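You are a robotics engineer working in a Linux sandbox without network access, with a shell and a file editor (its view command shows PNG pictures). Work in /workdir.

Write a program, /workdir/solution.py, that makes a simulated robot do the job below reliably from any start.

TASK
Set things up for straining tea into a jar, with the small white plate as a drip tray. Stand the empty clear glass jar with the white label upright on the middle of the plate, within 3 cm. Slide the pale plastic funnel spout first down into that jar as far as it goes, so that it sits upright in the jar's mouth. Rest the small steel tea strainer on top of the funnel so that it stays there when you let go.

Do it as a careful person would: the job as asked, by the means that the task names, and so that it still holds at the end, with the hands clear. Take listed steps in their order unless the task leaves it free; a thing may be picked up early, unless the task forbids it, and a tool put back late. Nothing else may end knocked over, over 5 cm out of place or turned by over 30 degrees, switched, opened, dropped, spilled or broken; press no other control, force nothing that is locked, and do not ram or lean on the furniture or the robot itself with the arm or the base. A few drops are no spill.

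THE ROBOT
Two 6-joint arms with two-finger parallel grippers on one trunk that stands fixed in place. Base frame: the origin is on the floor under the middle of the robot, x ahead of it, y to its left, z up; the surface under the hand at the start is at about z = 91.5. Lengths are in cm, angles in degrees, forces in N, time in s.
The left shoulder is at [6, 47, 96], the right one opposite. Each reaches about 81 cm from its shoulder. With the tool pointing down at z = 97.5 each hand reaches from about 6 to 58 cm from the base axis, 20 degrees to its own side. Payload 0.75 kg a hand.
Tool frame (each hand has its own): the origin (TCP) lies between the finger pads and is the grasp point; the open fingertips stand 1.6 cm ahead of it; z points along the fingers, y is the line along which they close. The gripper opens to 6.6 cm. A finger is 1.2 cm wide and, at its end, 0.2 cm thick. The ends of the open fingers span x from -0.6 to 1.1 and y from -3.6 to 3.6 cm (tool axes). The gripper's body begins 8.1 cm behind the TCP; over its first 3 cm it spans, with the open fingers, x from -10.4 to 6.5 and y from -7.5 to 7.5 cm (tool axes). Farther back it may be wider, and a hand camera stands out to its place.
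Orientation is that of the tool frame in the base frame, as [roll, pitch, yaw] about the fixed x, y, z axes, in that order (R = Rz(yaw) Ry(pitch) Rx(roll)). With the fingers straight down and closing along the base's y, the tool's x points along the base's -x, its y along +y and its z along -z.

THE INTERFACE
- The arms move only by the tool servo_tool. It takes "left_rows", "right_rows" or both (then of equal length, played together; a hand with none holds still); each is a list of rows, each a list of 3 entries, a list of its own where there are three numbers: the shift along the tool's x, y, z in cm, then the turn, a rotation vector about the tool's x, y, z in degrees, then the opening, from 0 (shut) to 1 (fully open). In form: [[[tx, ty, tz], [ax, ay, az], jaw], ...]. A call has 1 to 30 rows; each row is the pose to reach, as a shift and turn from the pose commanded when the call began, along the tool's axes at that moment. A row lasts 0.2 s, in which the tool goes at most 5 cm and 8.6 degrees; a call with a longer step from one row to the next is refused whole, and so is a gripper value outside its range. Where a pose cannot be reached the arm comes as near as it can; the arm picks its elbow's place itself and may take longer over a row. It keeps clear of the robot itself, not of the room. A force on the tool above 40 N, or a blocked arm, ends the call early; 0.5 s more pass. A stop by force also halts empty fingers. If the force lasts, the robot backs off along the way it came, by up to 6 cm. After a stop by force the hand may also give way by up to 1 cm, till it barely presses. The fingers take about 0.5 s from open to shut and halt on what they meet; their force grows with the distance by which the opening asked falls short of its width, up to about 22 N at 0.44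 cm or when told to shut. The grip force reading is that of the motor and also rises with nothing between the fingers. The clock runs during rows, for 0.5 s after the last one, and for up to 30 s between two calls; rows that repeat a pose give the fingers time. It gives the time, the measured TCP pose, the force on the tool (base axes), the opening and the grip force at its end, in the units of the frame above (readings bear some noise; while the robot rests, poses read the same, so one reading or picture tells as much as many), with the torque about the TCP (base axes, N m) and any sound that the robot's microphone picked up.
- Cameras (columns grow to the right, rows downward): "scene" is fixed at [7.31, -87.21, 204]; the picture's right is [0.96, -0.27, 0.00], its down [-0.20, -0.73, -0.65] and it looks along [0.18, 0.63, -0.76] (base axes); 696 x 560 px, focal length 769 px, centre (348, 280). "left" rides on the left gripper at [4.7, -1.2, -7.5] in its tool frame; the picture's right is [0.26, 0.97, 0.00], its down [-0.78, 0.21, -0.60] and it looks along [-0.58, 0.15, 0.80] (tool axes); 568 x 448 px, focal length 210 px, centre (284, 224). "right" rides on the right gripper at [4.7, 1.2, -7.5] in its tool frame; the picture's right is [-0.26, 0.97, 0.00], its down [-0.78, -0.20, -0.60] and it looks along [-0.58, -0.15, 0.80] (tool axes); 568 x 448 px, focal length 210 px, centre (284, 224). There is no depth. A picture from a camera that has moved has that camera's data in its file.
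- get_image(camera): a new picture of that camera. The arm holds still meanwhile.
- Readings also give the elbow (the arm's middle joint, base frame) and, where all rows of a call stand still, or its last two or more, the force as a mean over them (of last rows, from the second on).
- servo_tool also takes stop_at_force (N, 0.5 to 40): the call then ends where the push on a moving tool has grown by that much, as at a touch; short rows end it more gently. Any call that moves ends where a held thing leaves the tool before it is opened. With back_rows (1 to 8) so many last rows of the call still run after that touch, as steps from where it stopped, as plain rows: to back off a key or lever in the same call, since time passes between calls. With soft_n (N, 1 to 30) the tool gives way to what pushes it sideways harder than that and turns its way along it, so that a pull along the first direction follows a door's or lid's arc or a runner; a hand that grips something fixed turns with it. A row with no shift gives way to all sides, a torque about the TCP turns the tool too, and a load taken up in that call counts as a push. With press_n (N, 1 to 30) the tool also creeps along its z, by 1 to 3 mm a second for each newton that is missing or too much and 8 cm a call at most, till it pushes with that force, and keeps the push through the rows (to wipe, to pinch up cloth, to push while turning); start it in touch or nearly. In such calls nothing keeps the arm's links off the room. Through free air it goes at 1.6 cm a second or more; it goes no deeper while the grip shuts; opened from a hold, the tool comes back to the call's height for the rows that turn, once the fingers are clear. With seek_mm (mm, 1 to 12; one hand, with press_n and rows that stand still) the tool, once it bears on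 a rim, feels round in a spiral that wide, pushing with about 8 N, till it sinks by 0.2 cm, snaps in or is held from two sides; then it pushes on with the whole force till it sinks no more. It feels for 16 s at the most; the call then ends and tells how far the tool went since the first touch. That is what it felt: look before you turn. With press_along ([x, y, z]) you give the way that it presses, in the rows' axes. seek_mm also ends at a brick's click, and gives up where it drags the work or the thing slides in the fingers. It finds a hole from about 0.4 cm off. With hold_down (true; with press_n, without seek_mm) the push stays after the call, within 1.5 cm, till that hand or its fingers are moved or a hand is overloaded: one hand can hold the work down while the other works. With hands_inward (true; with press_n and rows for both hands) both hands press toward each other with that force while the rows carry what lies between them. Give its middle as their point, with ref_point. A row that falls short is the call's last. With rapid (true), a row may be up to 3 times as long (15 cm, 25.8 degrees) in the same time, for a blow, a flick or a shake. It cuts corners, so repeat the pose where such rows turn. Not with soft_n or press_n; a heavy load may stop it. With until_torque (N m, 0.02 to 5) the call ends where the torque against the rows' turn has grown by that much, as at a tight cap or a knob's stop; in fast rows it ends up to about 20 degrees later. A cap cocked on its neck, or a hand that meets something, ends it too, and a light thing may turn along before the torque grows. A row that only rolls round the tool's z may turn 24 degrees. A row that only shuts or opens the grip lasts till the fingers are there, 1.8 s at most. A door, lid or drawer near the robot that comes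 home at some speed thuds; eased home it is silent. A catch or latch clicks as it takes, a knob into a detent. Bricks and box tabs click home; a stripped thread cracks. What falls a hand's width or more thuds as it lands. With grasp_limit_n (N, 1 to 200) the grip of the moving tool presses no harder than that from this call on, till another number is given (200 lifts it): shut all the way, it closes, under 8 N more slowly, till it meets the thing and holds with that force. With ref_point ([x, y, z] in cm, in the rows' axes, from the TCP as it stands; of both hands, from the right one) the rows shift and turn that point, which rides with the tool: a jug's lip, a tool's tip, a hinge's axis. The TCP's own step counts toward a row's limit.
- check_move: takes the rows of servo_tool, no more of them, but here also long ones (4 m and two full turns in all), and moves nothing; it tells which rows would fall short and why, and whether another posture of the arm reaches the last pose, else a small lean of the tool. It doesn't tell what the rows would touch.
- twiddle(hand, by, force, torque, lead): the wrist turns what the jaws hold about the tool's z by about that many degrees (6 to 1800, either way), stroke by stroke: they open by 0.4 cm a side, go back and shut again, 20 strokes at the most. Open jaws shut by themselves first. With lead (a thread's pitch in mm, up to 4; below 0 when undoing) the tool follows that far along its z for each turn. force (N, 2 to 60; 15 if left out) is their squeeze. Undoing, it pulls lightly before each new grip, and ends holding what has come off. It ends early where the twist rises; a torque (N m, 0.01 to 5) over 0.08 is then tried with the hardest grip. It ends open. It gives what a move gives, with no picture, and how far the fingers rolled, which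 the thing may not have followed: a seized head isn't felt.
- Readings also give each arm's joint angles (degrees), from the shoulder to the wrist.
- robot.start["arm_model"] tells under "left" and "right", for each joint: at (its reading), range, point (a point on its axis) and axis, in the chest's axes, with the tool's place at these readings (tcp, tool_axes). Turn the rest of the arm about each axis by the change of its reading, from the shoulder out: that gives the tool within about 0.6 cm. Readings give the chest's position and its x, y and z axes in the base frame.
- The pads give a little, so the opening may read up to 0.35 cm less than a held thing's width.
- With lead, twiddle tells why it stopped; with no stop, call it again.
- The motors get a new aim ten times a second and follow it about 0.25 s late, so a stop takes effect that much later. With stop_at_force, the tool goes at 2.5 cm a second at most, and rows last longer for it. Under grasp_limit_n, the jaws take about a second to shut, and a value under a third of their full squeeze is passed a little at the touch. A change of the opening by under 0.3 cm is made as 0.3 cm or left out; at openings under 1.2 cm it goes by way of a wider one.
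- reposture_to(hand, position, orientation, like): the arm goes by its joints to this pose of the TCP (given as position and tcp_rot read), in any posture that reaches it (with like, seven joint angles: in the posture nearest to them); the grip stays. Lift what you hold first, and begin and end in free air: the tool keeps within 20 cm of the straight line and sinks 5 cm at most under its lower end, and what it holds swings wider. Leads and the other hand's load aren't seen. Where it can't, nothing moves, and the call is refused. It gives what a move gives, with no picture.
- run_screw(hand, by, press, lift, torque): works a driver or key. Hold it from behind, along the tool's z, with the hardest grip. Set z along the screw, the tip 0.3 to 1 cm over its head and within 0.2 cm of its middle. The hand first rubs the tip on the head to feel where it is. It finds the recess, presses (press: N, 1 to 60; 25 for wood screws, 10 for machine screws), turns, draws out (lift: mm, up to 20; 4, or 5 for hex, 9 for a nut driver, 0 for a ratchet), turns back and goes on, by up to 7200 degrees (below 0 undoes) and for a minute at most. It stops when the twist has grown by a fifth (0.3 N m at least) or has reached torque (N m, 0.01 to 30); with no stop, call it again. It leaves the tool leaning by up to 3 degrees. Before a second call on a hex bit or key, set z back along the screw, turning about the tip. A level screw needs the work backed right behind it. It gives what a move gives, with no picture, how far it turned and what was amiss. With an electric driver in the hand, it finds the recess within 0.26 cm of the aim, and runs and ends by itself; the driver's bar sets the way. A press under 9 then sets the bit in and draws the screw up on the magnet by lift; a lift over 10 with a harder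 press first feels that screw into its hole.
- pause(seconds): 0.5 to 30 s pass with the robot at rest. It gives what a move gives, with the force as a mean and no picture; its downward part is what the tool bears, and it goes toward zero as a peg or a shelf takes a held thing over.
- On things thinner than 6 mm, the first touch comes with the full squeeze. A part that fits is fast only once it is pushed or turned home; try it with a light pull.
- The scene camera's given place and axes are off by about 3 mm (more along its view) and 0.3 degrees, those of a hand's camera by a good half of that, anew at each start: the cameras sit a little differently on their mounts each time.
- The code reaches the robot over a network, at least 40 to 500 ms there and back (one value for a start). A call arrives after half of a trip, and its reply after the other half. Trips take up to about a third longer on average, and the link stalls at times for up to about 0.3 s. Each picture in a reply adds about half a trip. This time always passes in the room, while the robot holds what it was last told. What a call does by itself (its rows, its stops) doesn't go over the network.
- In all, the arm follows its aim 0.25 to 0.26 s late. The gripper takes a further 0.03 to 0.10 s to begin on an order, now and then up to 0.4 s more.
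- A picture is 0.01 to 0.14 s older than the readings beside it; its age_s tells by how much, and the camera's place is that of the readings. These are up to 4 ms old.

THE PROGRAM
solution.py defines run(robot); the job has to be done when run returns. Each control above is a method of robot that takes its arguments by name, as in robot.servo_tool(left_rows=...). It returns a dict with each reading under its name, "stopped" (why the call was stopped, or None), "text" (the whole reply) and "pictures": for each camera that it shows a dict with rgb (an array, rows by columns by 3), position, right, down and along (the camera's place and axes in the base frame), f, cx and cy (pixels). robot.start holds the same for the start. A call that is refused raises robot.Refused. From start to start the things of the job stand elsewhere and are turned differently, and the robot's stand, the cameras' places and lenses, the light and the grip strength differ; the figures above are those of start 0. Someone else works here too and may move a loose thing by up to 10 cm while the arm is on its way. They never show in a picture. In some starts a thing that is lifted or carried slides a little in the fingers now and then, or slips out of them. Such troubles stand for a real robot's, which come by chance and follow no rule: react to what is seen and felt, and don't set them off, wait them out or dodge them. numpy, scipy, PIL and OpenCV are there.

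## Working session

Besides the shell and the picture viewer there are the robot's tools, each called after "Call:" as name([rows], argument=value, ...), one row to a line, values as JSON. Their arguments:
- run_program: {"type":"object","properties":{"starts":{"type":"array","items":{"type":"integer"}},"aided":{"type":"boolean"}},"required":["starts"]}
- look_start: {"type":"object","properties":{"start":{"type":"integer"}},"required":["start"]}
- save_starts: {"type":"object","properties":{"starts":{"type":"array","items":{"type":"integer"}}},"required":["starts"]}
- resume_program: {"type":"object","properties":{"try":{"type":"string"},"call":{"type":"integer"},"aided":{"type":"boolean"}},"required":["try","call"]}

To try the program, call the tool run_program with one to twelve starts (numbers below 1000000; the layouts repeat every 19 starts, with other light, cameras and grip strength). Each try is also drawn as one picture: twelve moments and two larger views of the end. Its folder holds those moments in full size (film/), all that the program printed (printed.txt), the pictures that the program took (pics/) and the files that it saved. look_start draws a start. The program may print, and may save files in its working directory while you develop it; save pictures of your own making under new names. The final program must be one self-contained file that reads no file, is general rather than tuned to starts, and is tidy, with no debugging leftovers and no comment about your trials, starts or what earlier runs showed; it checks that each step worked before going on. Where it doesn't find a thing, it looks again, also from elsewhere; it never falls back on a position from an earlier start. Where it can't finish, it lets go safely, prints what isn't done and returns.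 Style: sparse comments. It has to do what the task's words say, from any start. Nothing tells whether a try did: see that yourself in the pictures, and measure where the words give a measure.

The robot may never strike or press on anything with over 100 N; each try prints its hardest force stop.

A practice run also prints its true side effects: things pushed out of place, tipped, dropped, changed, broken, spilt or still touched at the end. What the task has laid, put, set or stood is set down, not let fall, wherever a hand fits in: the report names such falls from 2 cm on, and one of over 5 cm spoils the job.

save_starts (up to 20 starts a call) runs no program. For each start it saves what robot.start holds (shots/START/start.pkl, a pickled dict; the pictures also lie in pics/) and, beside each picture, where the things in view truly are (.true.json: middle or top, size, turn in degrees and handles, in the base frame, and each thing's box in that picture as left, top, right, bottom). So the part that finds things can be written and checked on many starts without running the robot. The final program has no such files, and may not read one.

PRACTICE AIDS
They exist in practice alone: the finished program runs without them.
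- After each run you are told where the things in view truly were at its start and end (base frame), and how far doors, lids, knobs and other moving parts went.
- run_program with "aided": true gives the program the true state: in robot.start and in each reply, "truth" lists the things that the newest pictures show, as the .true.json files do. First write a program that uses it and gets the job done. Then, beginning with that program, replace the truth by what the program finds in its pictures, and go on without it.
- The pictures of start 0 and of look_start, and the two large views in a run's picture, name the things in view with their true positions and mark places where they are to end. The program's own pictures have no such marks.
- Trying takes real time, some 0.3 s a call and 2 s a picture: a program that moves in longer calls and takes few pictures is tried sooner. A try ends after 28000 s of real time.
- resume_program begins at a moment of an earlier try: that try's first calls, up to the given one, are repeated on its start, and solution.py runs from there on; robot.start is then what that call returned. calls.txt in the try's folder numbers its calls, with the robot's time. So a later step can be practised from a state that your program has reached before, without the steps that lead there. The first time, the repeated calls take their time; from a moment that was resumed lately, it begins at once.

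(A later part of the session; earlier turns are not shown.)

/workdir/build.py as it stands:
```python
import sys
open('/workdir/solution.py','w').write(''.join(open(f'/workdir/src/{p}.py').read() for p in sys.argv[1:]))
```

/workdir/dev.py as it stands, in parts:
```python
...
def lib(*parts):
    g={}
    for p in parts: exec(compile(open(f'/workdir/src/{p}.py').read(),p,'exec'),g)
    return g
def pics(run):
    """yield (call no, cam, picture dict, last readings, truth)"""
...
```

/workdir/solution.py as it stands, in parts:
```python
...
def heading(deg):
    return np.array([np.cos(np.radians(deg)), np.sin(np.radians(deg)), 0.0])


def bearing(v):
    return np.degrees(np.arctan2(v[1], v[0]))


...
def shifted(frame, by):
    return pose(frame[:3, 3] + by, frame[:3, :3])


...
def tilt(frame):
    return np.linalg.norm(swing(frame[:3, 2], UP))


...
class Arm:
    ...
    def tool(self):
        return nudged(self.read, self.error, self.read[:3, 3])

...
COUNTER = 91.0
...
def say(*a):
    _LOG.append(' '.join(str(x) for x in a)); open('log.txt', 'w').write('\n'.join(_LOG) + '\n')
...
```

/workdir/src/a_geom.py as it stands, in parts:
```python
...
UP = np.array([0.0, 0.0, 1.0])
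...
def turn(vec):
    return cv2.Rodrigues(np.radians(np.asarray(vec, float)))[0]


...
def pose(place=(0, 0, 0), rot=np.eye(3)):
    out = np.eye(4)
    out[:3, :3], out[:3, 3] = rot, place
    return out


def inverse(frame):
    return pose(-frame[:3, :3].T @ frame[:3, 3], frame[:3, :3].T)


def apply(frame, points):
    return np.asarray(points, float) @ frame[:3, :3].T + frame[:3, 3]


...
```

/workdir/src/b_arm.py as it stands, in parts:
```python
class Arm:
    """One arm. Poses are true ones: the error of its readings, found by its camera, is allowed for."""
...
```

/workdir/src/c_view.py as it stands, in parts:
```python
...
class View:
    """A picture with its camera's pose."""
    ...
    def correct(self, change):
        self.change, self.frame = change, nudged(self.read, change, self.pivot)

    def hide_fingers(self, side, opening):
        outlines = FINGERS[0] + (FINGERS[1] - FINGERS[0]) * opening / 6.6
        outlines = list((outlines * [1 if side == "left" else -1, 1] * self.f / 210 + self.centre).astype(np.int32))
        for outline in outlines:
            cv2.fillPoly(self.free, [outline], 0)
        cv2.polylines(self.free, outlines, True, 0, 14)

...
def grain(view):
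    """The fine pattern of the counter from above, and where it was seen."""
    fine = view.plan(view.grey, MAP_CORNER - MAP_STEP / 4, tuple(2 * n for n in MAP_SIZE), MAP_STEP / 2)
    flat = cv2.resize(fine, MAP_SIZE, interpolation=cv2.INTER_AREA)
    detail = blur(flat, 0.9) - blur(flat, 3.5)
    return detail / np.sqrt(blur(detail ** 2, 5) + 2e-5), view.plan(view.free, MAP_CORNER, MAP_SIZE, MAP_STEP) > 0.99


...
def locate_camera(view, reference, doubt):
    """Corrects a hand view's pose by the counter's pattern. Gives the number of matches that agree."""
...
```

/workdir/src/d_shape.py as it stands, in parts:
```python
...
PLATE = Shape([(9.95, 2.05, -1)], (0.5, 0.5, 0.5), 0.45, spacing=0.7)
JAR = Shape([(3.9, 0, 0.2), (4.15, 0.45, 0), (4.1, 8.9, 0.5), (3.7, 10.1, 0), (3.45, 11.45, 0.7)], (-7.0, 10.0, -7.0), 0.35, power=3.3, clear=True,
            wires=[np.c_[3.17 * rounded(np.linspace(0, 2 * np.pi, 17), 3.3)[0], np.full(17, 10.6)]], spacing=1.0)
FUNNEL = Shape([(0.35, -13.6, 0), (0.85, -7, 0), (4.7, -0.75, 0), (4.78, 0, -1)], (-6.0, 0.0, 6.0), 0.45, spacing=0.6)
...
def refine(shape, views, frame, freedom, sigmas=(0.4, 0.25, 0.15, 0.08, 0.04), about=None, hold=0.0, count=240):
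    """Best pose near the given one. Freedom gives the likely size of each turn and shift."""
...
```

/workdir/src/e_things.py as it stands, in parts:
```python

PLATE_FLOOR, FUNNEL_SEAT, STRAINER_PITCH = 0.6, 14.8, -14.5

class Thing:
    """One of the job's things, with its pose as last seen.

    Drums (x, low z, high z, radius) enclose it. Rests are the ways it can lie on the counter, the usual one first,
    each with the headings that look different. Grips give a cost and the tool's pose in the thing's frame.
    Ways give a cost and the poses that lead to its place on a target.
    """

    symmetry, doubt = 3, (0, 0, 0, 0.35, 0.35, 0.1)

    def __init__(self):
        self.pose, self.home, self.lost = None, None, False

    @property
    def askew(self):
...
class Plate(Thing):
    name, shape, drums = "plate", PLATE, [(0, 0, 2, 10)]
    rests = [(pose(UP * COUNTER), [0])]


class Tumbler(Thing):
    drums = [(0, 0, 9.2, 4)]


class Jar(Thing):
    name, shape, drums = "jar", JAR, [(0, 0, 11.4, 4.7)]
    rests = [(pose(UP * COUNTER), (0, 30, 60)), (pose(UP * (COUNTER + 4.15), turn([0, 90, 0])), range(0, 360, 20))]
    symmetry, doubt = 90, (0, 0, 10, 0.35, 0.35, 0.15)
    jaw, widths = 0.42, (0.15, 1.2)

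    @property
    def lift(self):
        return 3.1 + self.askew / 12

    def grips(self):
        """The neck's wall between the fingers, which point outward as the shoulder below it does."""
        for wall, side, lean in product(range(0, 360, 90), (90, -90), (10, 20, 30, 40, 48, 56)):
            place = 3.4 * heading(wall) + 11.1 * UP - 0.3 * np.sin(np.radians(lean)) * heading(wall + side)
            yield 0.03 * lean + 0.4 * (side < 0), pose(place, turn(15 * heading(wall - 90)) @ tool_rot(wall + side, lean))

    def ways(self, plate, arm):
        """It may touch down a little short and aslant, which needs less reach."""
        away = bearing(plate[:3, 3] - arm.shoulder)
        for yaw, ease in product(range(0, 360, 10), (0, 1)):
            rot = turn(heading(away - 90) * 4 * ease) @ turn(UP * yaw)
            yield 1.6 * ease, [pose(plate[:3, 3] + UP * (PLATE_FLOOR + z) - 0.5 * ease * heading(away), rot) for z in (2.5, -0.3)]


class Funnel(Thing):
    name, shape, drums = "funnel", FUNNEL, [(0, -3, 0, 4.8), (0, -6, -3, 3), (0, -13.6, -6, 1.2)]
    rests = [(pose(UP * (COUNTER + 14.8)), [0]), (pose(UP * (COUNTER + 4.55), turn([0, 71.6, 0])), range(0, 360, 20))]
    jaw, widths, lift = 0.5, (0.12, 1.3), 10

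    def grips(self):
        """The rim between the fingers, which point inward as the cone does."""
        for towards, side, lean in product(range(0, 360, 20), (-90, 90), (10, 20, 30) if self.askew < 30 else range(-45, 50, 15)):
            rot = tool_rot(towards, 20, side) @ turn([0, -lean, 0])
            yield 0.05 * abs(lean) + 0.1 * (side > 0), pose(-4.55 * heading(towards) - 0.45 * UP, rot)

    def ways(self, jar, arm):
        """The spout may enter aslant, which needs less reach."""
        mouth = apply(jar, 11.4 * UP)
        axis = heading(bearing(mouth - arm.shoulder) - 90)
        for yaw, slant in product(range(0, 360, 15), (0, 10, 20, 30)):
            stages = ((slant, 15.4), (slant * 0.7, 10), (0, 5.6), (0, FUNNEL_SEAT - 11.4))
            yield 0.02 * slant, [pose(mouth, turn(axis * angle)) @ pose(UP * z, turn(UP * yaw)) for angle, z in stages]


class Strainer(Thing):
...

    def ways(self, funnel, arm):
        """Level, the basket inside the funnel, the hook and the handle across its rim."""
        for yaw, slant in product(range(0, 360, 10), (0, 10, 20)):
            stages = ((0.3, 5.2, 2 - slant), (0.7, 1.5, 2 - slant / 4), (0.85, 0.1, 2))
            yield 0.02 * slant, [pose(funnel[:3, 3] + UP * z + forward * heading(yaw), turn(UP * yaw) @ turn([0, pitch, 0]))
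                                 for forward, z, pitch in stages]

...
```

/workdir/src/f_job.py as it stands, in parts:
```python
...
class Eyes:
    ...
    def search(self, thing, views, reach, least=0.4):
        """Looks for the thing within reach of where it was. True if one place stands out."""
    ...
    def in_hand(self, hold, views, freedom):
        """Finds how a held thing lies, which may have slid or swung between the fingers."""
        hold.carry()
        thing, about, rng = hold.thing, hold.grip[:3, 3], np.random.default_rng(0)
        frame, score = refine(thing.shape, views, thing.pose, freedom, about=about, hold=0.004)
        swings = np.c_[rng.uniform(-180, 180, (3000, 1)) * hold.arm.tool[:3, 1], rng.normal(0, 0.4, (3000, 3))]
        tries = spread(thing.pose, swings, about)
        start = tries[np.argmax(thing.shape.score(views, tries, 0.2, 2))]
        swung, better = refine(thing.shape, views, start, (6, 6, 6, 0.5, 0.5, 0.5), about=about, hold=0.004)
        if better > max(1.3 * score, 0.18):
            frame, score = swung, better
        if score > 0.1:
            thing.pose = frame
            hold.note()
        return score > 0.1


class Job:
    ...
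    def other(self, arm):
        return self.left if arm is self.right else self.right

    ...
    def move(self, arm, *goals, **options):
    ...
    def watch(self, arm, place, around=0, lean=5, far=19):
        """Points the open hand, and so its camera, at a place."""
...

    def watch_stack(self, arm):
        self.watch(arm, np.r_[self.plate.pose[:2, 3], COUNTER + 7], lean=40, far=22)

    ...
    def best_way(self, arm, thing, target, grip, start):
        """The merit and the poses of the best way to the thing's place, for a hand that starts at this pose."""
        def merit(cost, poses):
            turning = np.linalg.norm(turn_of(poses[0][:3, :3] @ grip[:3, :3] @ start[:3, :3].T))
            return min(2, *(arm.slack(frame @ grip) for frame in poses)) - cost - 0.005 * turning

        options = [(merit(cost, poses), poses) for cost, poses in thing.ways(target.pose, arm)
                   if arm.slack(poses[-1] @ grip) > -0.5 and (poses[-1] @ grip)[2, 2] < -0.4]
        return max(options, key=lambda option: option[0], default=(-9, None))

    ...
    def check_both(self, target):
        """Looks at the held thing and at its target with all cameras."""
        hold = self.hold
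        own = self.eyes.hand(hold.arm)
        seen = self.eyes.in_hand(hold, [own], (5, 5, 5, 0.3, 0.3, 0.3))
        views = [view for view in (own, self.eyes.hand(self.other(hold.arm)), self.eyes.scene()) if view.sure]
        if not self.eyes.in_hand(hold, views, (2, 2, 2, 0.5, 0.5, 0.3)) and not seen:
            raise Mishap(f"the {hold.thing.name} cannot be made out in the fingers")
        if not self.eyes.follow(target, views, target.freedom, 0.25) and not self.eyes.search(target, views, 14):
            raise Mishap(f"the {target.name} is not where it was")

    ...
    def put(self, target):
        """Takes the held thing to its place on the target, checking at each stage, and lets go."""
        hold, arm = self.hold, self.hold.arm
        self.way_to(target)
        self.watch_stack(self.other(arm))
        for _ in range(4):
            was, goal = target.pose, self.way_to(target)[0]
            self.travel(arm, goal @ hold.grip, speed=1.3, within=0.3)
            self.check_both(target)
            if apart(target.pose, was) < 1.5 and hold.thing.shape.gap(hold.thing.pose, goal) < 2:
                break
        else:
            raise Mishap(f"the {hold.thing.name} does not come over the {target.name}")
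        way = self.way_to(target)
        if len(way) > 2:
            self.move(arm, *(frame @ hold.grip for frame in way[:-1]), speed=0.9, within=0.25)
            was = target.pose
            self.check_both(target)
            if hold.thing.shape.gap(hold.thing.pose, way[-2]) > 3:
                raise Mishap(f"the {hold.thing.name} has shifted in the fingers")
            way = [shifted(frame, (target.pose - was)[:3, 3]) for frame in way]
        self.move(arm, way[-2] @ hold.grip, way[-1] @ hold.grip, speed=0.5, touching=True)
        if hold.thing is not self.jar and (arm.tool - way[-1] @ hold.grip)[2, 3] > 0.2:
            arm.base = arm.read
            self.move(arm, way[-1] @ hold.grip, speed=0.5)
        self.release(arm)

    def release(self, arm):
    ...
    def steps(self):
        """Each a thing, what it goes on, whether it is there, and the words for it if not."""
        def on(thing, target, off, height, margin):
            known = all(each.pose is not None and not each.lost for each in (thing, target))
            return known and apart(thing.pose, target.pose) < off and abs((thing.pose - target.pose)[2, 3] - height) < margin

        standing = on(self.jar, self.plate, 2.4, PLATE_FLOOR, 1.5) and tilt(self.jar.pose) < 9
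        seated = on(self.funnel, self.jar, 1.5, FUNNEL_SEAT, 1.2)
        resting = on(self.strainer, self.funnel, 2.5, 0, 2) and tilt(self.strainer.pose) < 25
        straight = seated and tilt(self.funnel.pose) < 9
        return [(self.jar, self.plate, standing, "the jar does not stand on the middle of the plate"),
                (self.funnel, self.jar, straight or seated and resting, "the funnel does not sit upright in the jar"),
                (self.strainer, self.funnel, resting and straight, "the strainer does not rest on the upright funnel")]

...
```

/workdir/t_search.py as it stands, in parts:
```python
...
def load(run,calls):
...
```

View /workdir/pics/m.png

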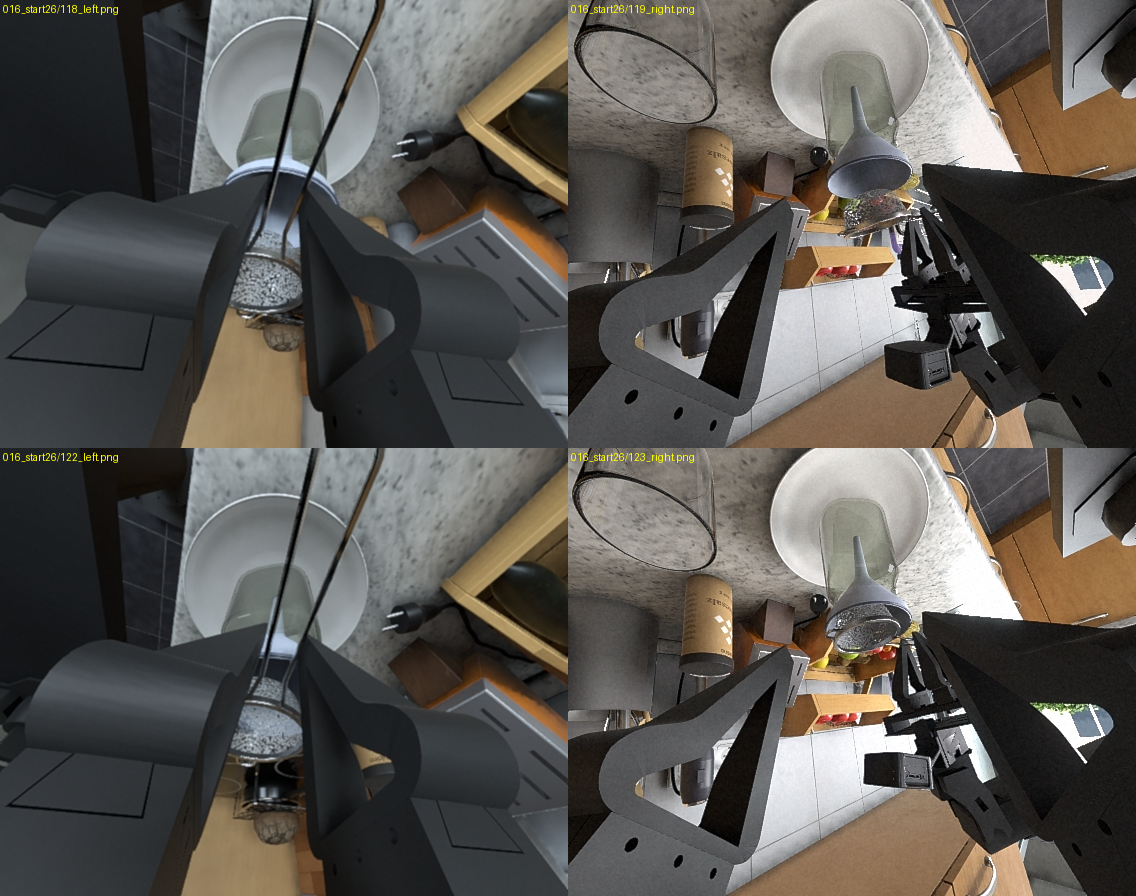

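```bash
cd /workdir && cat > t_rim.py <<'EOF'
import sys,re
from dev import *
g=lib('a_geom','b_arm','c_view','d_shape','e_things','f_job'); globals().update(g)
num=lambda s: np.array([float(x) for x in s.split()])
for run in sys.argv[1:]:
    L=pickle.load(open(run+'/log.pkl','rb')); idx=[i for i,(n,k,r) in enumerate(L) if n!='start' and r['pictures']]
    P=[p for p in pics(run) if p[0]!='000']; m=dict(zip(idx,P))
    T=open(run+'/log.txt').read().split('\n'); last={}; plate=None; fun=None
    for i,l in enumerate(T):
        if (q:=re.search(r'(search|follow) True.* plate \[(.*?)\]',l)): plate=pose(num(q.group(2)))
        if (q:=re.match(r'  pic (\d+) (\w+) (\d+) \[(.*)\]',l)):
            c,side,n,err=int(q.group(1)),q.group(2),int(q.group(3)),num(q.group(4))
            if 'in_hand' in T[i+1] and T[i+2].startswith('  pic'):
                _,cam,p,lr,t=m[c]; v=View(p,np.array(lr[cam+'_position']),last[side]); v.hide_fingers(cam,lr[cam+'_opening'])
                f0=v.frame.copy()
                seen,score=refine(PLATE,[v],plate,(2,2,0,1,1,.7),about=[0,0,15],hold=.004)
                f1=plate@inverse(seen)@v.frame
                v.correct(err); top=apply(plate,[0,0,15]); loc=apply(inverse(v.frame),top)
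                print(run[5:],c,T[i+1].split('] ')[1].split()[1],n,'score %.2f'%score,'prior',apply(f0,loc)-top,'rim',apply(f1,loc)-top,'tilt',np.degrees(seen[:2,2]).round(1), T[i+1].split('| d')[1][:22])
            last[side]=err
EOF
python3 t_rim.py runs/016_start2[2-6] runs/015_start1[78] runs/014_start4
```

```text
016_start22 37 jar 8 score 0.48 prior [ 0. -0.  0.] rim [-0.32  0.46 -0.12] tilt [ 1.6 -2.8]  [ 0.6  -0.47 -0.04] y
016_start22 65 funnel 71 score 0.11 prior [ 0.11 -0.23 -0.35] rim [ 1.36  1.67 -1.01] tilt [-2.2 -1.5]  [ 0.26 -0.37 -0.14] y
016_start22 70 funnel 7 score 0.14 prior [ 0. -0.  0.] rim [ 0.13 -2.63 -0.16] tilt [ 0.2 -3.2]  [ 0.22 -0.62  0.13] y
016_start22 100 strainer 141 score 0.49 prior [ 0.23  0.14 -0.2 ] rim [ 0.03 -0.01  0.09] tilt [ 0.5 -0.4]  [ 0.57 -0.54 -0.46] y
016_start22 105 strainer 100 score 0.34 prior [-0.01 -0.01  0.14] rim [ 0.21  0.42 -0.18] tilt [-1.5 -1.7]  [ 0.37 -0.33 -0.58] y
016_start23 38 jar 11 score 0.55 prior [ 0.  0. -0.] rim [-0.22  0.22 -0.02] tilt [-1.6 -1.6]  [0.43 0.01 0.02] yaw 
016_start23 65 funnel 24 score 0.42 prior [ 0.12 -0.3   0.11] rim [-0.14 -0.08 -0.11] tilt [0.3 1.4]  [ 0.62  0.4  -0.17] y
016_start23 70 funnel 7 score 0.35 prior [ 0.  0. -0.] rim [ 0.3  -0.06 -0.03] tilt [-0.7 -0.4]  [ 0.21  0.88 -0.27] y
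016_start23 98 strainer 116 score 0.36 prior [-0.04  0.24 -0.32] rim [-0.12 -0.29 -0.21] tilt [1.  0.7]  [-0.43 -0.09 -0.43] y
016_start23 102 strainer 68 score 0.43 prior [-0.06 -0.06  0.01] rim [-0.78 -0.14 -0.01] tilt [3.8 0. ]  [-0.66 -0.11 -0.08] y
016_start24 39 jar 0 score 0.46 prior [0. 0. 0.] rim [ 0.1   0.1  -0.21] tilt [ 0.1 -0.7]  [1.29 0.22 0.45] yaw 
016_start24 70 funnel 38 score 0.40 prior [-0.28  0.24  0.18] rim [ 0.1 -0.3 -0.2] tilt [0.3 0. ]  [0.96 0.35 0.25] yaw 
016_start24 74 funnel 12 score 0.51 prior [ 0. -0.  0.] rim [ 0.29 -0.36 -0.07] tilt [-1.   1.5]  [1.08 0.26 0.06] yaw 
016_start24 103 strainer 13 score 0.66 prior [0. 0. 0.] rim [ 0.46 -0.25 -0.09] tilt [ 0.7 -0.4]  [ 1.31  0.67 -0.36] y
016_start24 107 strainer 71 score 0.37 prior [-0.33  0.19 -0.11] rim [-0.18  0.26  0.08] tilt [ 2.3 -1.8]  [ 1.02  0.51 -0.5 ] y
016_start25 39 jar 94 score 0.45 prior [-0.07  0.2  -0.42] rim [ 0.11  0.16 -0.17] tilt [ 1.3 -2.7]  [ 1.18 -3.28  2.38] y
016_start25 66 funnel 22 score 0.20 prior [-0.13  0.44 -0.02] rim [ 1.74  0.44 -0.81] tilt [-4.  -0.6]  [-0.4  -0.22 -0.09] y
016_start25 71 funnel 10 score 0.37 prior [ 0. -0.  0.] rim [-0.01 -1.18 -0.91] tilt [2.2 3.7]  [-0.43 -0.36 -0.03] y
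016_start25 100 strainer 65 score 0.29 prior [-1.42  0.1  -0.45] rim [ 0.33 -0.91 -1.98] tilt [-0.1 -2. ]  [-0.14 -0.41 -0.14] y
016_start25 104 strainer 84 score 0.35 prior [0.09 0.05 0.07] rim [1.1  2.49 1.05] tilt [-4.1 -1.7]  [-0.13 -0.46 -0.05] y
016_start26 38 jar 44 score 0.41 prior [ 0.14  0.37 -0.4 ] rim [-0.09 -0.28 -0.53] tilt [-0.9 -0.7]  [ 0.08 -0.25  0.41] y
016_start26 67 funnel 98 score 0.01 prior [ 0.48 -0.28 -0.05] rim [0.19 0.16 0.12] tilt [-1.7  0.6]  [-0.07 -0.28 -0.04] y
016_start26 72 funnel 18 score 0.14 prior [ 0.04  0.24 -0.17] rim [ 1.46 -0.08 -0.46] tilt [-3.7  2.3]  [-0.21 -0.54  0.25] y
016_start26 99 strainer 7 score 0.55 prior [ 0. -0.  0.] rim [-0.58 -0.86  0.08] tilt [ 0.3 -2.2]  [ 0.41  0.33 -0.13] y
016_start26 103 strainer 21 score 0.40 prior [ 0.28  0.95 -0.12] rim [-0.91 -0.4  -0.88] tilt [3.  0.3]  [ 0.19 -0.28 -0.28] y
015_start17 68 jar 65 score 0.55 prior [-0.04  0.31 -0.54] rim [-0.04  1.26  0.12] tilt [-0.5 -2.6]  [ 0.37  0.47 -0.27] y
015_start17 95 funnel 86 score 0.03 prior [-0.15 -0.38 -0.11] rim [0.9  0.58 0.27] tilt [0.2 0.9]  [0.45 0.23 0.25] yaw 
015_start17 99 funnel 6 score 0.21 prior [ 0. -0.  0.] rim [-0.1   0.43 -0.97] tilt [ 1.9 -5.1]  [0.53 0.26 0.26] yaw 
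015_start17 202 strainer 60 score 0.38 prior [1.22 0.5  0.08] rim [ 0.09 -0.27 -0.4 ] tilt [-2.2 -1. ]  [ 0.59  0.53 -0.19] y
015_start17 208 strainer 84 score 0.51 prior [0.13 0.11 0.38] rim [-0.07 -0.03 -0.38] tilt [ 0.5 -0.7]  [ 0.59  0.5  -0.18] y
015_start18 61 jar 69 score 0.40 prior [-0.05 -0.2   0.06] rim [-0.32  0.71 -0.01] tilt [ 0.3 -0.9]  [ 0.03 -0.3   0.38] y
015_start18 89 funnel 41 score 0.18 prior [ 0.28 -0.12 -0.16] rim [-0.    0.05 -0.3 ] tilt [0.2 1.1]  [-0.12 -0.42  0.03] y
015_start18 93 funnel 17 score 0.33 prior [-0.01 -0.05  0.05] rim [ 0.34  0.26 -0.25] tilt [-1.1 -0.9]  [-0.23 -0.47  0.11] y
015_start18 122 strainer 59 score 0.38 prior [-0.07  0.16  0.02] rim [-1.27 -0.09 -0.7 ] tilt [ 3.6 -1.6]  [-0.02 -0.18 -0.02] y
015_start18 129 strainer 91 score 0.41 prior [ 0.18 -0.03  0.01] rim [-0.16  0.1  -0.15] tilt [ 1.2 -0.8]  [-0.21 -0.07 -0.04] y
014_start4 38 jar 0 score 0.54 prior [0. 0. 0.] rim [0.08 0.01 0.14] tilt [-2.4 -0.4]  [ 0.47 -0.28 -0.04] y
014_start4 66 funnel 44 score 0.29 prior [ 0.19 -0.45 -0.06] rim [ 0.38 -0.43  0.12] tilt [-1.4  1.5]  [ 0.29 -0.13  0.  ] y
014_start4 71 funnel 9 score 0.39 prior [ 0. -0.  0.] rim [-0.74 -1.13 -0.32] tilt [3.1 4.8]  [ 0.03 -0.23  0.21] y
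014_start4 100 strainer 127 score 0.35 prior [ 0.01  0.21 -0.12] rim [-0.19 -0.02 -0.11] tilt [-0.3  0.1]  [-0.4  -0.16 -0.38] y
014_start4 105 strainer 87 score 0.46 prior [-0.01 -0.02 -0.01] rim [0.1  0.06 0.03] tilt [ 0.  -0.7]  [-0.37  0.05 -0.4 ] y
```

```bash
cd /workdir && grep -n -B8 -A14 "pic 39 " runs/016_start25/log.txt | cut -c1-170; grep -h "in_hand" runs/01[456]*/log.txt | python3 -c "
import sys,re,numpy as np
for l in sys.stdin:
    m=re.search(r'in_hand (\w+) ([\d.-]+) \[(.*?)\] ([\d.-]+) (\w+) .*\| d \[(.*?)\]',l)
    s,b=float(m.group(2)),float(m.group(4)); d=np.array([float(x) for x in m.group(6).split()])
    if b>max(1.3*s,.18) or m.group(1)=='False' or abs(d[2])>.8: print(l.strip()[:170])
"
```

```text
34-go 30 left t71.3 n2 [ 42.03   8.04 102.77] err [0.12 0.01 0.47] slack 7.4 F [20. -9.  5.] o 2.81  
35-go 32 left t73.7 n1 [ 41.93   8.07 102.72] err [0.02 0.04 0.42] slack 7.4 F [ 2. -1.  6.] o 2.81  
36-GRIP 33 left 0 0.55 33.2
37-go 34 left t76.8 n1 [ 41.67   8.1  105.4 ] err [-0.13  0.04 -0.39] slack 6.1 F [ -9.   5. -10.] o 0.34  
38-  pic 35 left 33 [ 3.98  1.78  0.63 -0.41 -0.56 -1.05]
39-  in_hand True 0.2 [0.2] 0.23 jar [42.13  6.74 93.5 ] yaw -10 up [12.  2.] ask 12 | d [-0.09 -0.62  0.27] yaw 174.0 tilt 14
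40-go 36 right t84.0 n1 [ 31.17 -20.99 114.59] err [ 0.19 -0.34 -0.26] slack 9.2 F [-8. -6. -7.] o 6.59  
41-go 38 left t91.1 n3 [ 37.72 -10.9  105.82] err [0.04 0.13 0.2 ] slack 2.3 F [ 19. -29.   5.] o 0.34  
42:  pic 39 left 94 [ 1.84  0.41  1.87 -0.33 -0.81 -0.68]
43-  in_hand True 0.15 [0.15] 0.2 jar [ 43.91 -17.22  98.63] yaw 31 up [-17.  40.] ask 49 | d [ 1.18 -3.28  2.38] yaw -156.0 tilt 3
44-  pic 40 right 91 [-0.54  2.24  0.54 -0.09 -1.04 -0.38]
45-  in_hand True -0.4 [-0.   -0.24 -0.16] 0.58 jar [ 40.74 -10.6   94.46] yaw 24 up [1. 1.] ask 1 | d [-0.16 -0.5   0.06] yaw -156.0 tilt 3
46-  follow True 1.61 [0.39 0.47 0.74] plate [ 40.72 -10.38  90.96] yaw 0 up [-1.  1.] ask 1 | d [-0.29 -0.37 -0.04] yaw -90.0 tilt 0
47-go 42 left t99.3 n2 [ 37.57 -10.95 103.44] err [ 0.03 -0.02  0.52] slack 3.6 F [ 16. -26.   5.] o 0.34  
48-GRIP 43 left 0.42 2.73 0.0
49-go 44 left t102.7 n1 [ 37.45 -10.28 110.57] err [-0.2   0.1   1.18] slack 1.5 F [-17.  23. -13.] o 2.73  
50-go 45 left t104.5 n1 [ 33.4    1.67 114.34] err [-0.   -0.04 -0.51] slack 7.7 F [ 12. -15.   7.] o 6.59  
51-  pic 46 left 117 [ 1.26 -0.02  2.37 -0.01 -0.6  -0.41]
52-  pic 47 right 103 [-0.55  2.21  0.54 -0.08 -1.04 -0.4 ]
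53-  follow True 2.01 [0.72 0.47 0.81] plate [ 40.73 -10.4   90.92] yaw 0 up [-1.  1.] ask 1 | d [-0.29 -0.38 -0.08] yaw -90.0 tilt 0
54-  follow True 1.17 [0.47 0.27 0.43] jar [ 40.58 -10.31  91.68] yaw 20 up [ 0. -1.] ask 1 | d [-0.19 -0.41  0.08] yaw -160.0 tilt 0
55-go 49 left t114.4 n1 [ 17.77  60.79 109.71] err [-0.23  0.79 -0.29] slack 5.4 F [ -3.  -6. -10.] o 6.59  
56-go 50 right t117.9 n1 [ 39.17 -27.75 123.45] err [-0.14  0.13  0.15] slack 2.9 F [-12.  -8. -16.] o 6.59  
in_hand True 0.16 [0.16] 0.15 jar [ 40.83 -10.32  95.57] yaw 20 up [1. 4.] ask 4 | d [1.06 0.53 1.05] yaw -69.0 tilt 5
in_hand True 0.21 [0.21] 0.2 strainer [ 34.9   -0.34 111.04] yaw -94 up [-8.  5.] ask 13 | d [-0.34 -2.   -0.91] yaw -88.0 tilt 17
in_hand False -0.01 [-0.05  0.04] -0.01 strainer [ 34.9   -0.34 111.04] yaw -94 up [-8.  5.] ask 13 | d [-0.34 -2.   -0.91] yaw -88.0 tilt 17
in_hand True 0.18 [0.18] 0.23 jar [ 45.86 -18.03  98.97] yaw 33 up [-27.  37.] ask 53 | d [ 2.45 -4.8   2.33] yaw -148.0 tilt 1
in_hand True -0.33 [ 0.21 -0.43 -0.12] 0.42 jar [ 40.83 -10.03  94.35] yaw 32 up [-3. -0.] ask 3 | d [-0.17 -0.44 -0.16] yaw -148.0 tilt 1
in_hand False 0.04 [0.   0.04] 0.11 strainer [ 40.03   3.86 110.94] yaw -101 up [-5. 11.] ask 8 | d [ 1.31  0.67 -0.36] yaw -97.0 tilt 10
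in_hand True 0.15 [0.15] 0.2 jar [ 43.91 -17.22  98.63] yaw 31 up [-17.  40.] ask 49 | d [ 1.18 -3.28  2.38] yaw -156.0 tilt 3
in_hand True -0.4 [-0.   -0.24 -0.16] 0.58 jar [ 40.74 -10.6   94.46] yaw 24 up [1. 1.] ask 1 | d [-0.16 -0.5   0.06] yaw -156.0 tilt 3
in_hand False 0.05 [0.05 0.01] 0.15 strainer [ 40.56   4.28 111.76] yaw -81 up [2. 9.] ask 7 | d [ 0.41  0.43 -0.13] yaw -80.0 tilt 4
```

```bash
cd /workdir && grep -l "34.9   -0.34" runs/01[456]*/log.txt; cat > t_rim.py <<'EOF'
import sys,re
from dev import *
g=lib('a_geom','b_arm','c_view','d_shape','e_things','f_job'); globals().update(g)
num=lambda s: np.array([float(x) for x in s.split()])
for run in sys.argv[1:]:
    L=pickle.load(open(run+'/log.pkl','rb')); idx=[i for i,(n,k,r) in enumerate(L) if n!='start' and r['pictures']]
    P=[p for p in pics(run) if p[0]!='000']; m=dict(zip(idx,P))
    T=open(run+'/log.txt').read().split('\n'); last={}
    for i,l in enumerate(T):
        if (q:=re.match(r'  pic (\d+) (\w+) (\d+) \[(.*)\]',l)):
            c,side,n,err=int(q.group(1)),q.group(2),int(q.group(3)),num(q.group(4))
            if 'in_hand' in T[i+1] and T[i+2].startswith('  pic') and (q:=re.search(r'follow True.*\] (\w+) \[(.*?)\] yaw (\S+)',T[i+4])):
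                tg=pose(num(q.group(2)),turn(UP*float(q.group(3)))); sh={'plate':PLATE,'jar':JAR,'funnel':FUNNEL}[q.group(1)]
                _,cam,p,lr,t=m[c]; v=View(p,np.array(lr[cam+'_position']),last[side]); v.hide_fingers(cam,lr[cam+'_opening'])
                f0=v.frame.copy()
                seen,score=refine(sh,[v],tg,(0,0,0,1,1,.4),hold=.004)
                f1=tg@inverse(seen)@v.frame
                v.correct(err); top=apply(tg,[0,0,{'plate':3,'jar':11,'funnel':0}[q.group(1)]]); loc=apply(inverse(v.frame),top)
                if q.group(1)!='jar': print(run[5:],c,q.group(1),n,'score %.2f'%score,'prior',apply(f0,loc)-top,'new',apply(f1,loc)-top, 'rel err',num(T[i+1].split('| d [')[1].split(']')[0])-num(T[i+4].split('| d [')[1].split(']')[0]) if n<16 else '')
            last[side]=err
EOF
python3 t_rim.py runs/016_start2[2-6] runs/015_start1[78] runs/015_start2* runs/014_start4 runs/014_start12
```

```text
runs/014_start12/log.txt
016_start22 37 plate 8 score 0.41 prior [ 0. -0. -0.] new [ 0.14 -0.35 -0.03] rel err [0.16 0.09 0.07]
016_start22 100 funnel 141 score 0.10 prior [ 0.24  0.14 -0.2 ] new [ 0.24 -0.23 -0.17] rel err 
016_start22 105 funnel 100 score 0.15 prior [-0.01 -0.01  0.14] new [ 0.37 -0.74 -1.2 ] rel err 
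016_start23 38 plate 11 score 0.53 prior [ 0. -0. -0.] new [-0.63 -0.26 -0.07] rel err [0.48 0.26 0.09]
016_start23 98 funnel 116 score 0.25 prior [-0.04  0.24 -0.32] new [ 0.08 -0.65 -0.05] rel err 
016_start23 102 funnel 68 score 0.19 prior [-0.06 -0.06  0.01] new [ 0.62 -0.66 -1.28] rel err 
016_start24 39 plate 0 score 0.46 prior [0. 0. 0.] new [ 0.12 -0.12 -0.16] rel err [0.02 0.07 0.54]
016_start24 103 funnel 13 score 0.16 prior [0. 0. 0.] new [ 0.58 -0.56  0.17] rel err [ 0.15  0.64 -0.37]
016_start24 107 funnel 71 score 0.14 prior [-0.32  0.2  -0.1 ] new [ 0.26 -0.3  -1.36] rel err 
016_start25 39 plate 94 score 0.41 prior [-0.36  0.64 -0.4 ] new [ 0.57 -0.68 -0.35] rel err 
016_start25 100 funnel 65 score 0.58 prior [-1.41  0.11 -0.44] new [ 0.17 -0.36 -0.46] rel err 
016_start25 104 funnel 84 score 0.17 prior [0.09 0.05 0.07] new [-1.81  1.54  1.37] rel err 
016_start26 38 plate 44 score 0.40 prior [ 0.43  0.49 -0.4 ] new [ 0.   -0.36 -0.46] rel err 
016_start26 99 funnel 7 score 0.33 prior [ 0. -0.  0.] new [-0.35 -1.45 -0.14] rel err [ 0.55  0.78 -0.19]
016_start26 103 funnel 21 score 0.13 prior [ 0.27  0.93 -0.12] new [-0.48  0.04  0.26] rel err 
015_start17 68 plate 65 score 0.52 prior [-0.11  0.25 -0.54] new [0.01 0.01 0.02] rel err 
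015_start17 202 funnel 60 score 0.33 prior [1.21 0.49 0.07] new [-0.39 -0.04  0.09] rel err 
015_start17 208 funnel 84 score 0.34 prior [0.13 0.11 0.38] new [ 0.83 -0.97 -1.23] rel err 
015_start18 61 plate 69 score 0.38 prior [-0.06 -0.36  0.06] new [-0.16  0.27  0.08] rel err 
015_start18 122 funnel 59 score 0.64 prior [-0.07  0.17  0.02] new [ 0.03 -0.17 -0.17] rel err 
015_start18 129 funnel 91 score 0.23 prior [ 0.18 -0.03  0.01] new [-2.19  1.4  -0.3 ] rel err 
015_start20 35 plate 26 score 0.34 prior [-0.5 -0.2  0.1] new [0.   0.17 0.29] rel err 
015_start20 112 funnel 19 score 0.15 prior [-0.73 -0.44  0.44] new [ 0.41 -0.04 -0.32] rel err 
015_start20 117 funnel 33 score 0.20 prior [ 0.02  0.01 -0.01] new [ 0.22 -0.53 -0.82] rel err 
015_start21 35 plate 5 score 0.41 prior [ 0. -0.  0.] new [ 0.76  0.07 -0.23] rel err [-0.31 -0.34  0.43]
015_start21 96 funnel 27 score 0.18 prior [-0.73 -0.15  0.18] new [0.22 0.12 0.04] rel err 
015_start21 102 funnel 31 score 0.23 prior [-0.    0.01  0.01] new [-0.31  0.05 -0.2 ] rel err 
015_start29 43 plate 108 score 0.43 prior [0.25 0.04 0.15] new [ 0.01 -0.1  -0.04] rel err 
015_start29 104 funnel 58 score 0.41 prior [ 0.04  0.92 -0.9 ] new [ 0.   -0.31  0.02] rel err 
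015_start29 108 funnel 55 score 0.22 prior [-0.01  0.09  0.01] new [-0.02 -0.44 -0.14] rel err 
014_start4 38 plate 0 score 0.51 prior [0. 0. 0.] new [-0.58  0.09 -0.02] rel err [ 0.34 -0.11  0.1 ]
014_start4 100 funnel 127 score 0.14 prior [ 0.01  0.2  -0.13] new [ 0.41  0.7  -0.55] rel err 
014_start4 105 funnel 87 score 0.18 prior [-0.01 -0.02 -0.01] new [ 0.2   0.01 -0.21] rel err 
014_start12 36 plate 9 score 0.38 prior [-0. -0.  0.] new [ 1.   -0.15 -0.3 ] rel err [-0.84  0.04  0.47]
014_start12 96 funnel 14 score 0.22 prior [-0. -0.  0.] new [ 1.18 -0.43 -0.42] rel err [-0.76  0.24 -0.24]
014_start12 101 funnel 9 score 0.02 prior [-0.  0.  0.] new [-0.12  0.44  0.27] rel err [-0.67 -1.29 -0.9 ]
014_start12 106 funnel 24 score 0.18 prior [-0.81 -0.4  -0.35] new [-0.7  -1.02 -1.24] rel err 
```

```bash
cd /workdir && cat > t_few.py <<'EOF'
import sys,re
from dev import *
g=lib('a_geom','b_arm','c_view','d_shape','e_things','f_job'); globals().update(g)
num=lambda s: np.array([float(x) for x in s.split()])
for run in sys.argv[1:]:
    L=pickle.load(open(run+'/log.pkl','rb')); idx=[i for i,(n,k,r) in enumerate(L) if n!='start' and r['pictures']]
    P=[p for p in pics(run) if p[0]!='000']; m=dict(zip(idx,P)); ref=grain(View(P[0][2]))[0]
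    T=open(run+'/log.txt').read().split('\n'); last={}; chk={}
    for i,l in enumerate(T):
        if (q:=re.match(r'  pic (\d+) (\w+) (\d+) \[(.*)\]',l)):
            c,side,n,err=int(q.group(1)),q.group(2),int(q.group(3)),num(q.group(4))
            _,cam,p,lr,t=m[c]; read=pose(lr[cam+'_position'],Rotation.from_euler('xyz',lr[cam+'_tcp_rot'],degrees=True).as_matrix())
            if n<16 and 'in_hand' in T[i+1] and T[i+2].startswith('  pic'):
                a=Arm.__new__(Arm); a.checked,a.read=chk[side],read
                v=View(p,np.array(lr[cam+'_position']),last[side]); v.hide_fingers(cam,lr[cam+'_opening']); f0=v.frame.copy()
                q=re.search(r'\] \S+ (\w+) \[(.*?)\]',T[i+1]); X=num(q.group(2))
                k=locate_camera(v,ref,a.doubt)
                rel=num(T[i+1].split('| d [')[1].split(']')[0])-num(T[i+4].split('| d [')[1].split(']')[0])
                print(run[5:],c,q.group(1),n,k,'rel',rel,'->',rel+apply(v.frame@inverse(f0),X)-X)
            last[side]=err
            if n>=16: chk[side]=read
EOF
python3 t_few.py runs/01[456]_start* 2>&1 | cut -c1-150
```

```text
014_start10 136 funnel 10 11 rel [0.   0.01 0.03] -> [ 0.    0.05 -0.02]
014_start12 36 jar 9 9 rel [-0.84  0.04  0.47] -> [-0.74 -1.86  0.07]
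014_start12 65 funnel 4 7 rel [ 0.44 -0.23  0.11] -> [ 0.39 -0.21  0.12]
014_start12 96 strainer 14 14 rel [-0.76  0.24 -0.24] -> [-0.29  0.22 -0.38]
014_start12 101 strainer 9 14 rel [-0.67 -1.29 -0.9 ] -> [-0.06 -1.24 -0.8 ]
014_start15 68 funnel 12 12 rel [ 0.18  0.1  -0.18] -> [ 0.08  0.06 -0.02]
014_start3 36 jar 12 12 rel [-0.03  0.3   0.1 ] -> [0.01 0.11 0.4 ]
014_start3 70 funnel 6 6 rel [ 0.05 -0.2  -0.34] -> [ 0.02  0.1  -0.37]
014_start4 38 jar 0 0 rel [ 0.34 -0.11  0.1 ] -> [-0.18 -0.02 -0.07]
014_start4 71 funnel 9 9 rel [ 0.01  0.06 -0.16] -> [-0.1   0.03 -0.12]
014_start7 72 funnel 10 10 rel [ 0.24 -0.07  0.1 ] -> [0.47 0.41 0.05]
015_start17 99 funnel 6 7 rel [ 0.06 -0.22  0.09] -> [ 0.09  0.04 -0.09]
015_start20 83 funnel 8 9 rel [0.08 0.09 0.08] -> [0.02 0.33 0.09]
015_start21 35 jar 5 5 rel [-0.31 -0.34  0.43] -> [-1.41 -0.6   0.72]
015_start21 67 funnel 15 12 rel [ 0.1  -0.01 -0.17] -> [-0.02 -0.05  0.18]
015_start29 75 funnel 6 6 rel [ 0.06 -0.15 -0.06] -> [ 0.07  0.   -0.26]
016_start22 37 jar 8 9 rel [0.16 0.09 0.07] -> [0.17 0.12 0.18]
016_start22 70 funnel 7 7 rel [-0.23 -0.02  0.02] -> [ 0.33  0.32 -0.19]
016_start23 38 jar 11 11 rel [0.48 0.26 0.09] -> [ 0.28 -0.07 -0.24]
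016_start23 70 funnel 7 6 rel [ 0.27  1.15 -0.49] -> [ 0.33  0.98 -0.94]
016_start24 39 jar 0 4 rel [0.02 0.07 0.54] -> [-0.23  1.5   0.57]
016_start24 74 funnel 12 10 rel [-0.11  0.14 -0.17] -> [-0.02  0.3  -0.18]
016_start24 103 strainer 13 13 rel [ 0.15  0.64 -0.37] -> [0.78 0.54 0.3 ]
016_start25 71 funnel 10 10 rel [-0.21  0.11 -0.08] -> [-0.18  0.09 -0.08]
016_start26 99 strainer 7 7 rel [ 0.55  0.78 -0.19] -> [ 1.12  0.96 -1.48]
016_start27 71 funnel 14 13 rel [-0.18  0.25 -0.41] -> [-0.13  0.19 -0.38]
016_start35 38 jar 9 9 rel [0.06 0.58 0.26] -> [0.05 0.33 0.24]
016_start35 65 funnel 15 14 rel [ 0.01 -0.16 -0.12] -> [ 0.16  0.04 -0.64]
016_start35 70 funnel 8 8 rel [ 0.29  0.22 -0.63] -> [ 1.61  1.43 -0.93]
```

```bash
cd /workdir && python3 - <<'EOF'
def sub(f,a,b):
    s=open(f).read(); assert s.count(a)==1,(f,a,s.count(a)); open(f,'w').write(s.replace(a,b))
E,J='src/e_things.py','src/f_job.py'
sub(E,'''    Ways give a cost and the poses that lead to its place on a target.
''','''    Ways give a cost and the poses that lead to its place on the top of another thing.
''')
sub(E,'self.pose, self.home, self.lost = None, None, False','self.pose, self.home, self.lost, self.laid = None, None, False, 0')
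sub(E,'''    rests = [(pose(UP * COUNTER), [0])]
''','''    rests = [(pose(UP * COUNTER), [0])]

    @property
    def top(self):
        return apply(self.pose, PLATE_FLOOR * UP)
''')
sub(E,'''        return 3.1 + self.askew / 12
''','''        return 3.1 + self.askew / 12

    @property
    def top(self):
        return apply(self.pose, JAR_HEIGHT * UP)
''')
sub(E,'PLATE_FLOOR, FUNNEL_SEAT, STRAINER_PITCH = 0.6, 14.8, -14.5','PLATE_FLOOR, JAR_HEIGHT, FUNNEL_SEAT, STRAINER_PITCH = 0.6, 11.4, 3.4, -14.5')
sub(E,'[(0, 0, 11.4, 4.7)]','[(0, 0, JAR_HEIGHT, 4.7)]')
sub(E,'def ways(self, plate, arm):','def ways(self, top, arm):')
sub(E,'bearing(plate[:3, 3] - arm.shoulder)','bearing(top - arm.shoulder)')
sub(E,'pose(plate[:3, 3] + UP * (PLATE_FLOOR + z) - ','pose(top + UP * z - ')
sub(E,'''    jaw, widths, lift = 0.5, (0.12, 1.3), 10
''','''    doubt, jaw, widths, lift = (2, 2, 0, 0.35, 0.35, 0.15), 0.5, (0.12, 1.3), 10

    @property
    def top(self):
        """The middle of the rim, if it stood upright where it is seated."""
        return apply(self.pose, -FUNNEL_SEAT * UP) + FUNNEL_SEAT * UP
''')
sub(E,'''    def ways(self, jar, arm):
        """The spout may enter aslant, which needs less reach."""
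        mouth = apply(jar, 11.4 * UP)
        axis = heading(bearing(mouth - arm.shoulder) - 90)''','''    def ways(self, top, arm):
        """The spout may enter aslant, which needs less reach."""
        axis = heading(bearing(top - arm.shoulder) - 90)''')
sub(E,'(0, FUNNEL_SEAT - 11.4))','(0, FUNNEL_SEAT))')
sub(E,'pose(mouth, turn(axis * angle))','pose(top, turn(axis * angle))')
sub(E,'def ways(self, funnel, arm):','def ways(self, top, arm):')
sub(E,'(0.7, 1.5, 2 - slant / 4), (0.85, 0.1, 2))','(0.6, 1.6, 2 - slant / 4), (1, 0.1, 2))')
sub(E,'pose(funnel[:3, 3] + UP * z + forward','pose(top + UP * z + forward')
sub(J,'thing.ways(target.pose, arm)','thing.ways(target.top, arm)')
sub(J,'if better > max(1.3 * score, 0.18):','if better > max(1.2 * score + 0.08, 0.18):')
sub(J,'''        if not self.eyes.in_hand(hold, views, (2, 2, 2, 0.5, 0.5, 0.3)) and not seen:''',
'''        if not self.eyes.in_hand(hold, views, np.multiply((2, 2, 2, 0.5, 0.5, 0.3), 1 if own.sure else 1.6)) and not seen:''')
sub(J,'''            was = target.pose
            self.check_both(target)''','''            was = target.top
            self.check_both(target)''')
sub(J,'shifted(frame, (target.pose - was)[:3, 3])','shifted(frame, target.top - was)')
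sub(J,'''            self.move(arm, way[-1] @ hold.grip, speed=0.5)
''','''            self.move(arm, way[-1] @ hold.grip, speed=0.5)
        hold.thing.laid += 1
''')
sub(J,'''    def watch_stack(self, arm):
        self.watch(arm, np.r_[self.plate.pose[:2, 3], COUNTER + 7], lean=40, far=22)''','''    def watch_stack(self, arm, height=7):
        self.watch(arm, np.r_[self.plate.pose[:2, 3], COUNTER + height], lean=47 - height, far=22)''')
sub(J,'self.watch_stack(self.other(arm))','self.watch_stack(self.other(arm), 12 if target is self.funnel else 7)')
sub(J,'''seated = on(self.funnel, self.jar, 1.5, FUNNEL_SEAT, 1.2)''','''seated = on(self.funnel, self.jar, 1.5, JAR_HEIGHT + FUNNEL_SEAT, 1.2)''')
sub(J,'''        straight = seated and tilt(self.funnel.pose) < 9
''','''        straight = seated and tilt(self.funnel.pose) < np.clip(3 + 1.5 * (self.funnel.laid + self.strainer.laid), 6, 10)
''')
EOF
cat > src/x_drop.py <<'EOF'


import os as _os
_START = int(_os.getcwd().rsplit('start', 1)[1]) if 'start' in _os.path.basename(_os.getcwd()) else 0
_SC, _FR = _START // 1000, (_START % 1000) // 100
_JOB, _FIRED = [None], []
_init = Job.__init__
def _i(self, robot): _init(self, robot); _JOB[0] = self
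Job.__init__ = _i
if _SC == 1:
    _ways = Strainer.ways
    def _w(self, top, arm):
        for c, w in _ways(self, top, arm):
            yield c, (w if self.laid else w[:2] + [w[2] @ pose([-0.75, 0, 0.25])])
    Strainer.ways = _w
_play = Arm.play
def _p(self, path, touching=False, **k):
    j = _JOB[0]; h = j and j.hold
    name = {2: 'jar', 3: 'funnel', 4: 'strainer'}.get(_SC)
    if h and h.arm is self and h.thing.name == name and not _FIRED and np.linalg.norm((path[-1] - self.tool)[:2, 3]) > 7:
        _FIRED.append(1)
        d = np.array([np.linalg.norm((p - path[0])[:2, 3]) for p in path]); n = max(int(np.argmax(d >= d[-1] * _FR / 9 - 1e-6)), 1)
        _play(self, path[:n + 1]); say('DROP', name, _FR, self.tool[:3, 3])
        self.jaw = .6; _play(self, [self.tool] * 3); self.jaw = 0; _play(self, [self.tool] * 4)
        return False
    return _play(self, path, touching, **k)
Arm.play = _p
EOF
cat > mk.sh <<'EOF'
#!/bin/bash
# mk.sh dev|drop|final
cd /workdir
P="a_geom b_arm c_view d_shape e_things f_job"
case $1 in final) ;; dev) P="$P x_rec x_log";; drop) P="$P x_rec x_log x_drop";; esac
python3 build.py $P
python3 -c "import solution"; wc -l solution.py
EOF
./mk.sh drop; python3 -c "
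for s in (1000,1001,2400,2601,3303,3604,4505): print(s,s%19)"
```

```text
1213 solution.py
1000 12
1001 13
2400 6
2601 17
3303 16
3604 13
4505 2
```

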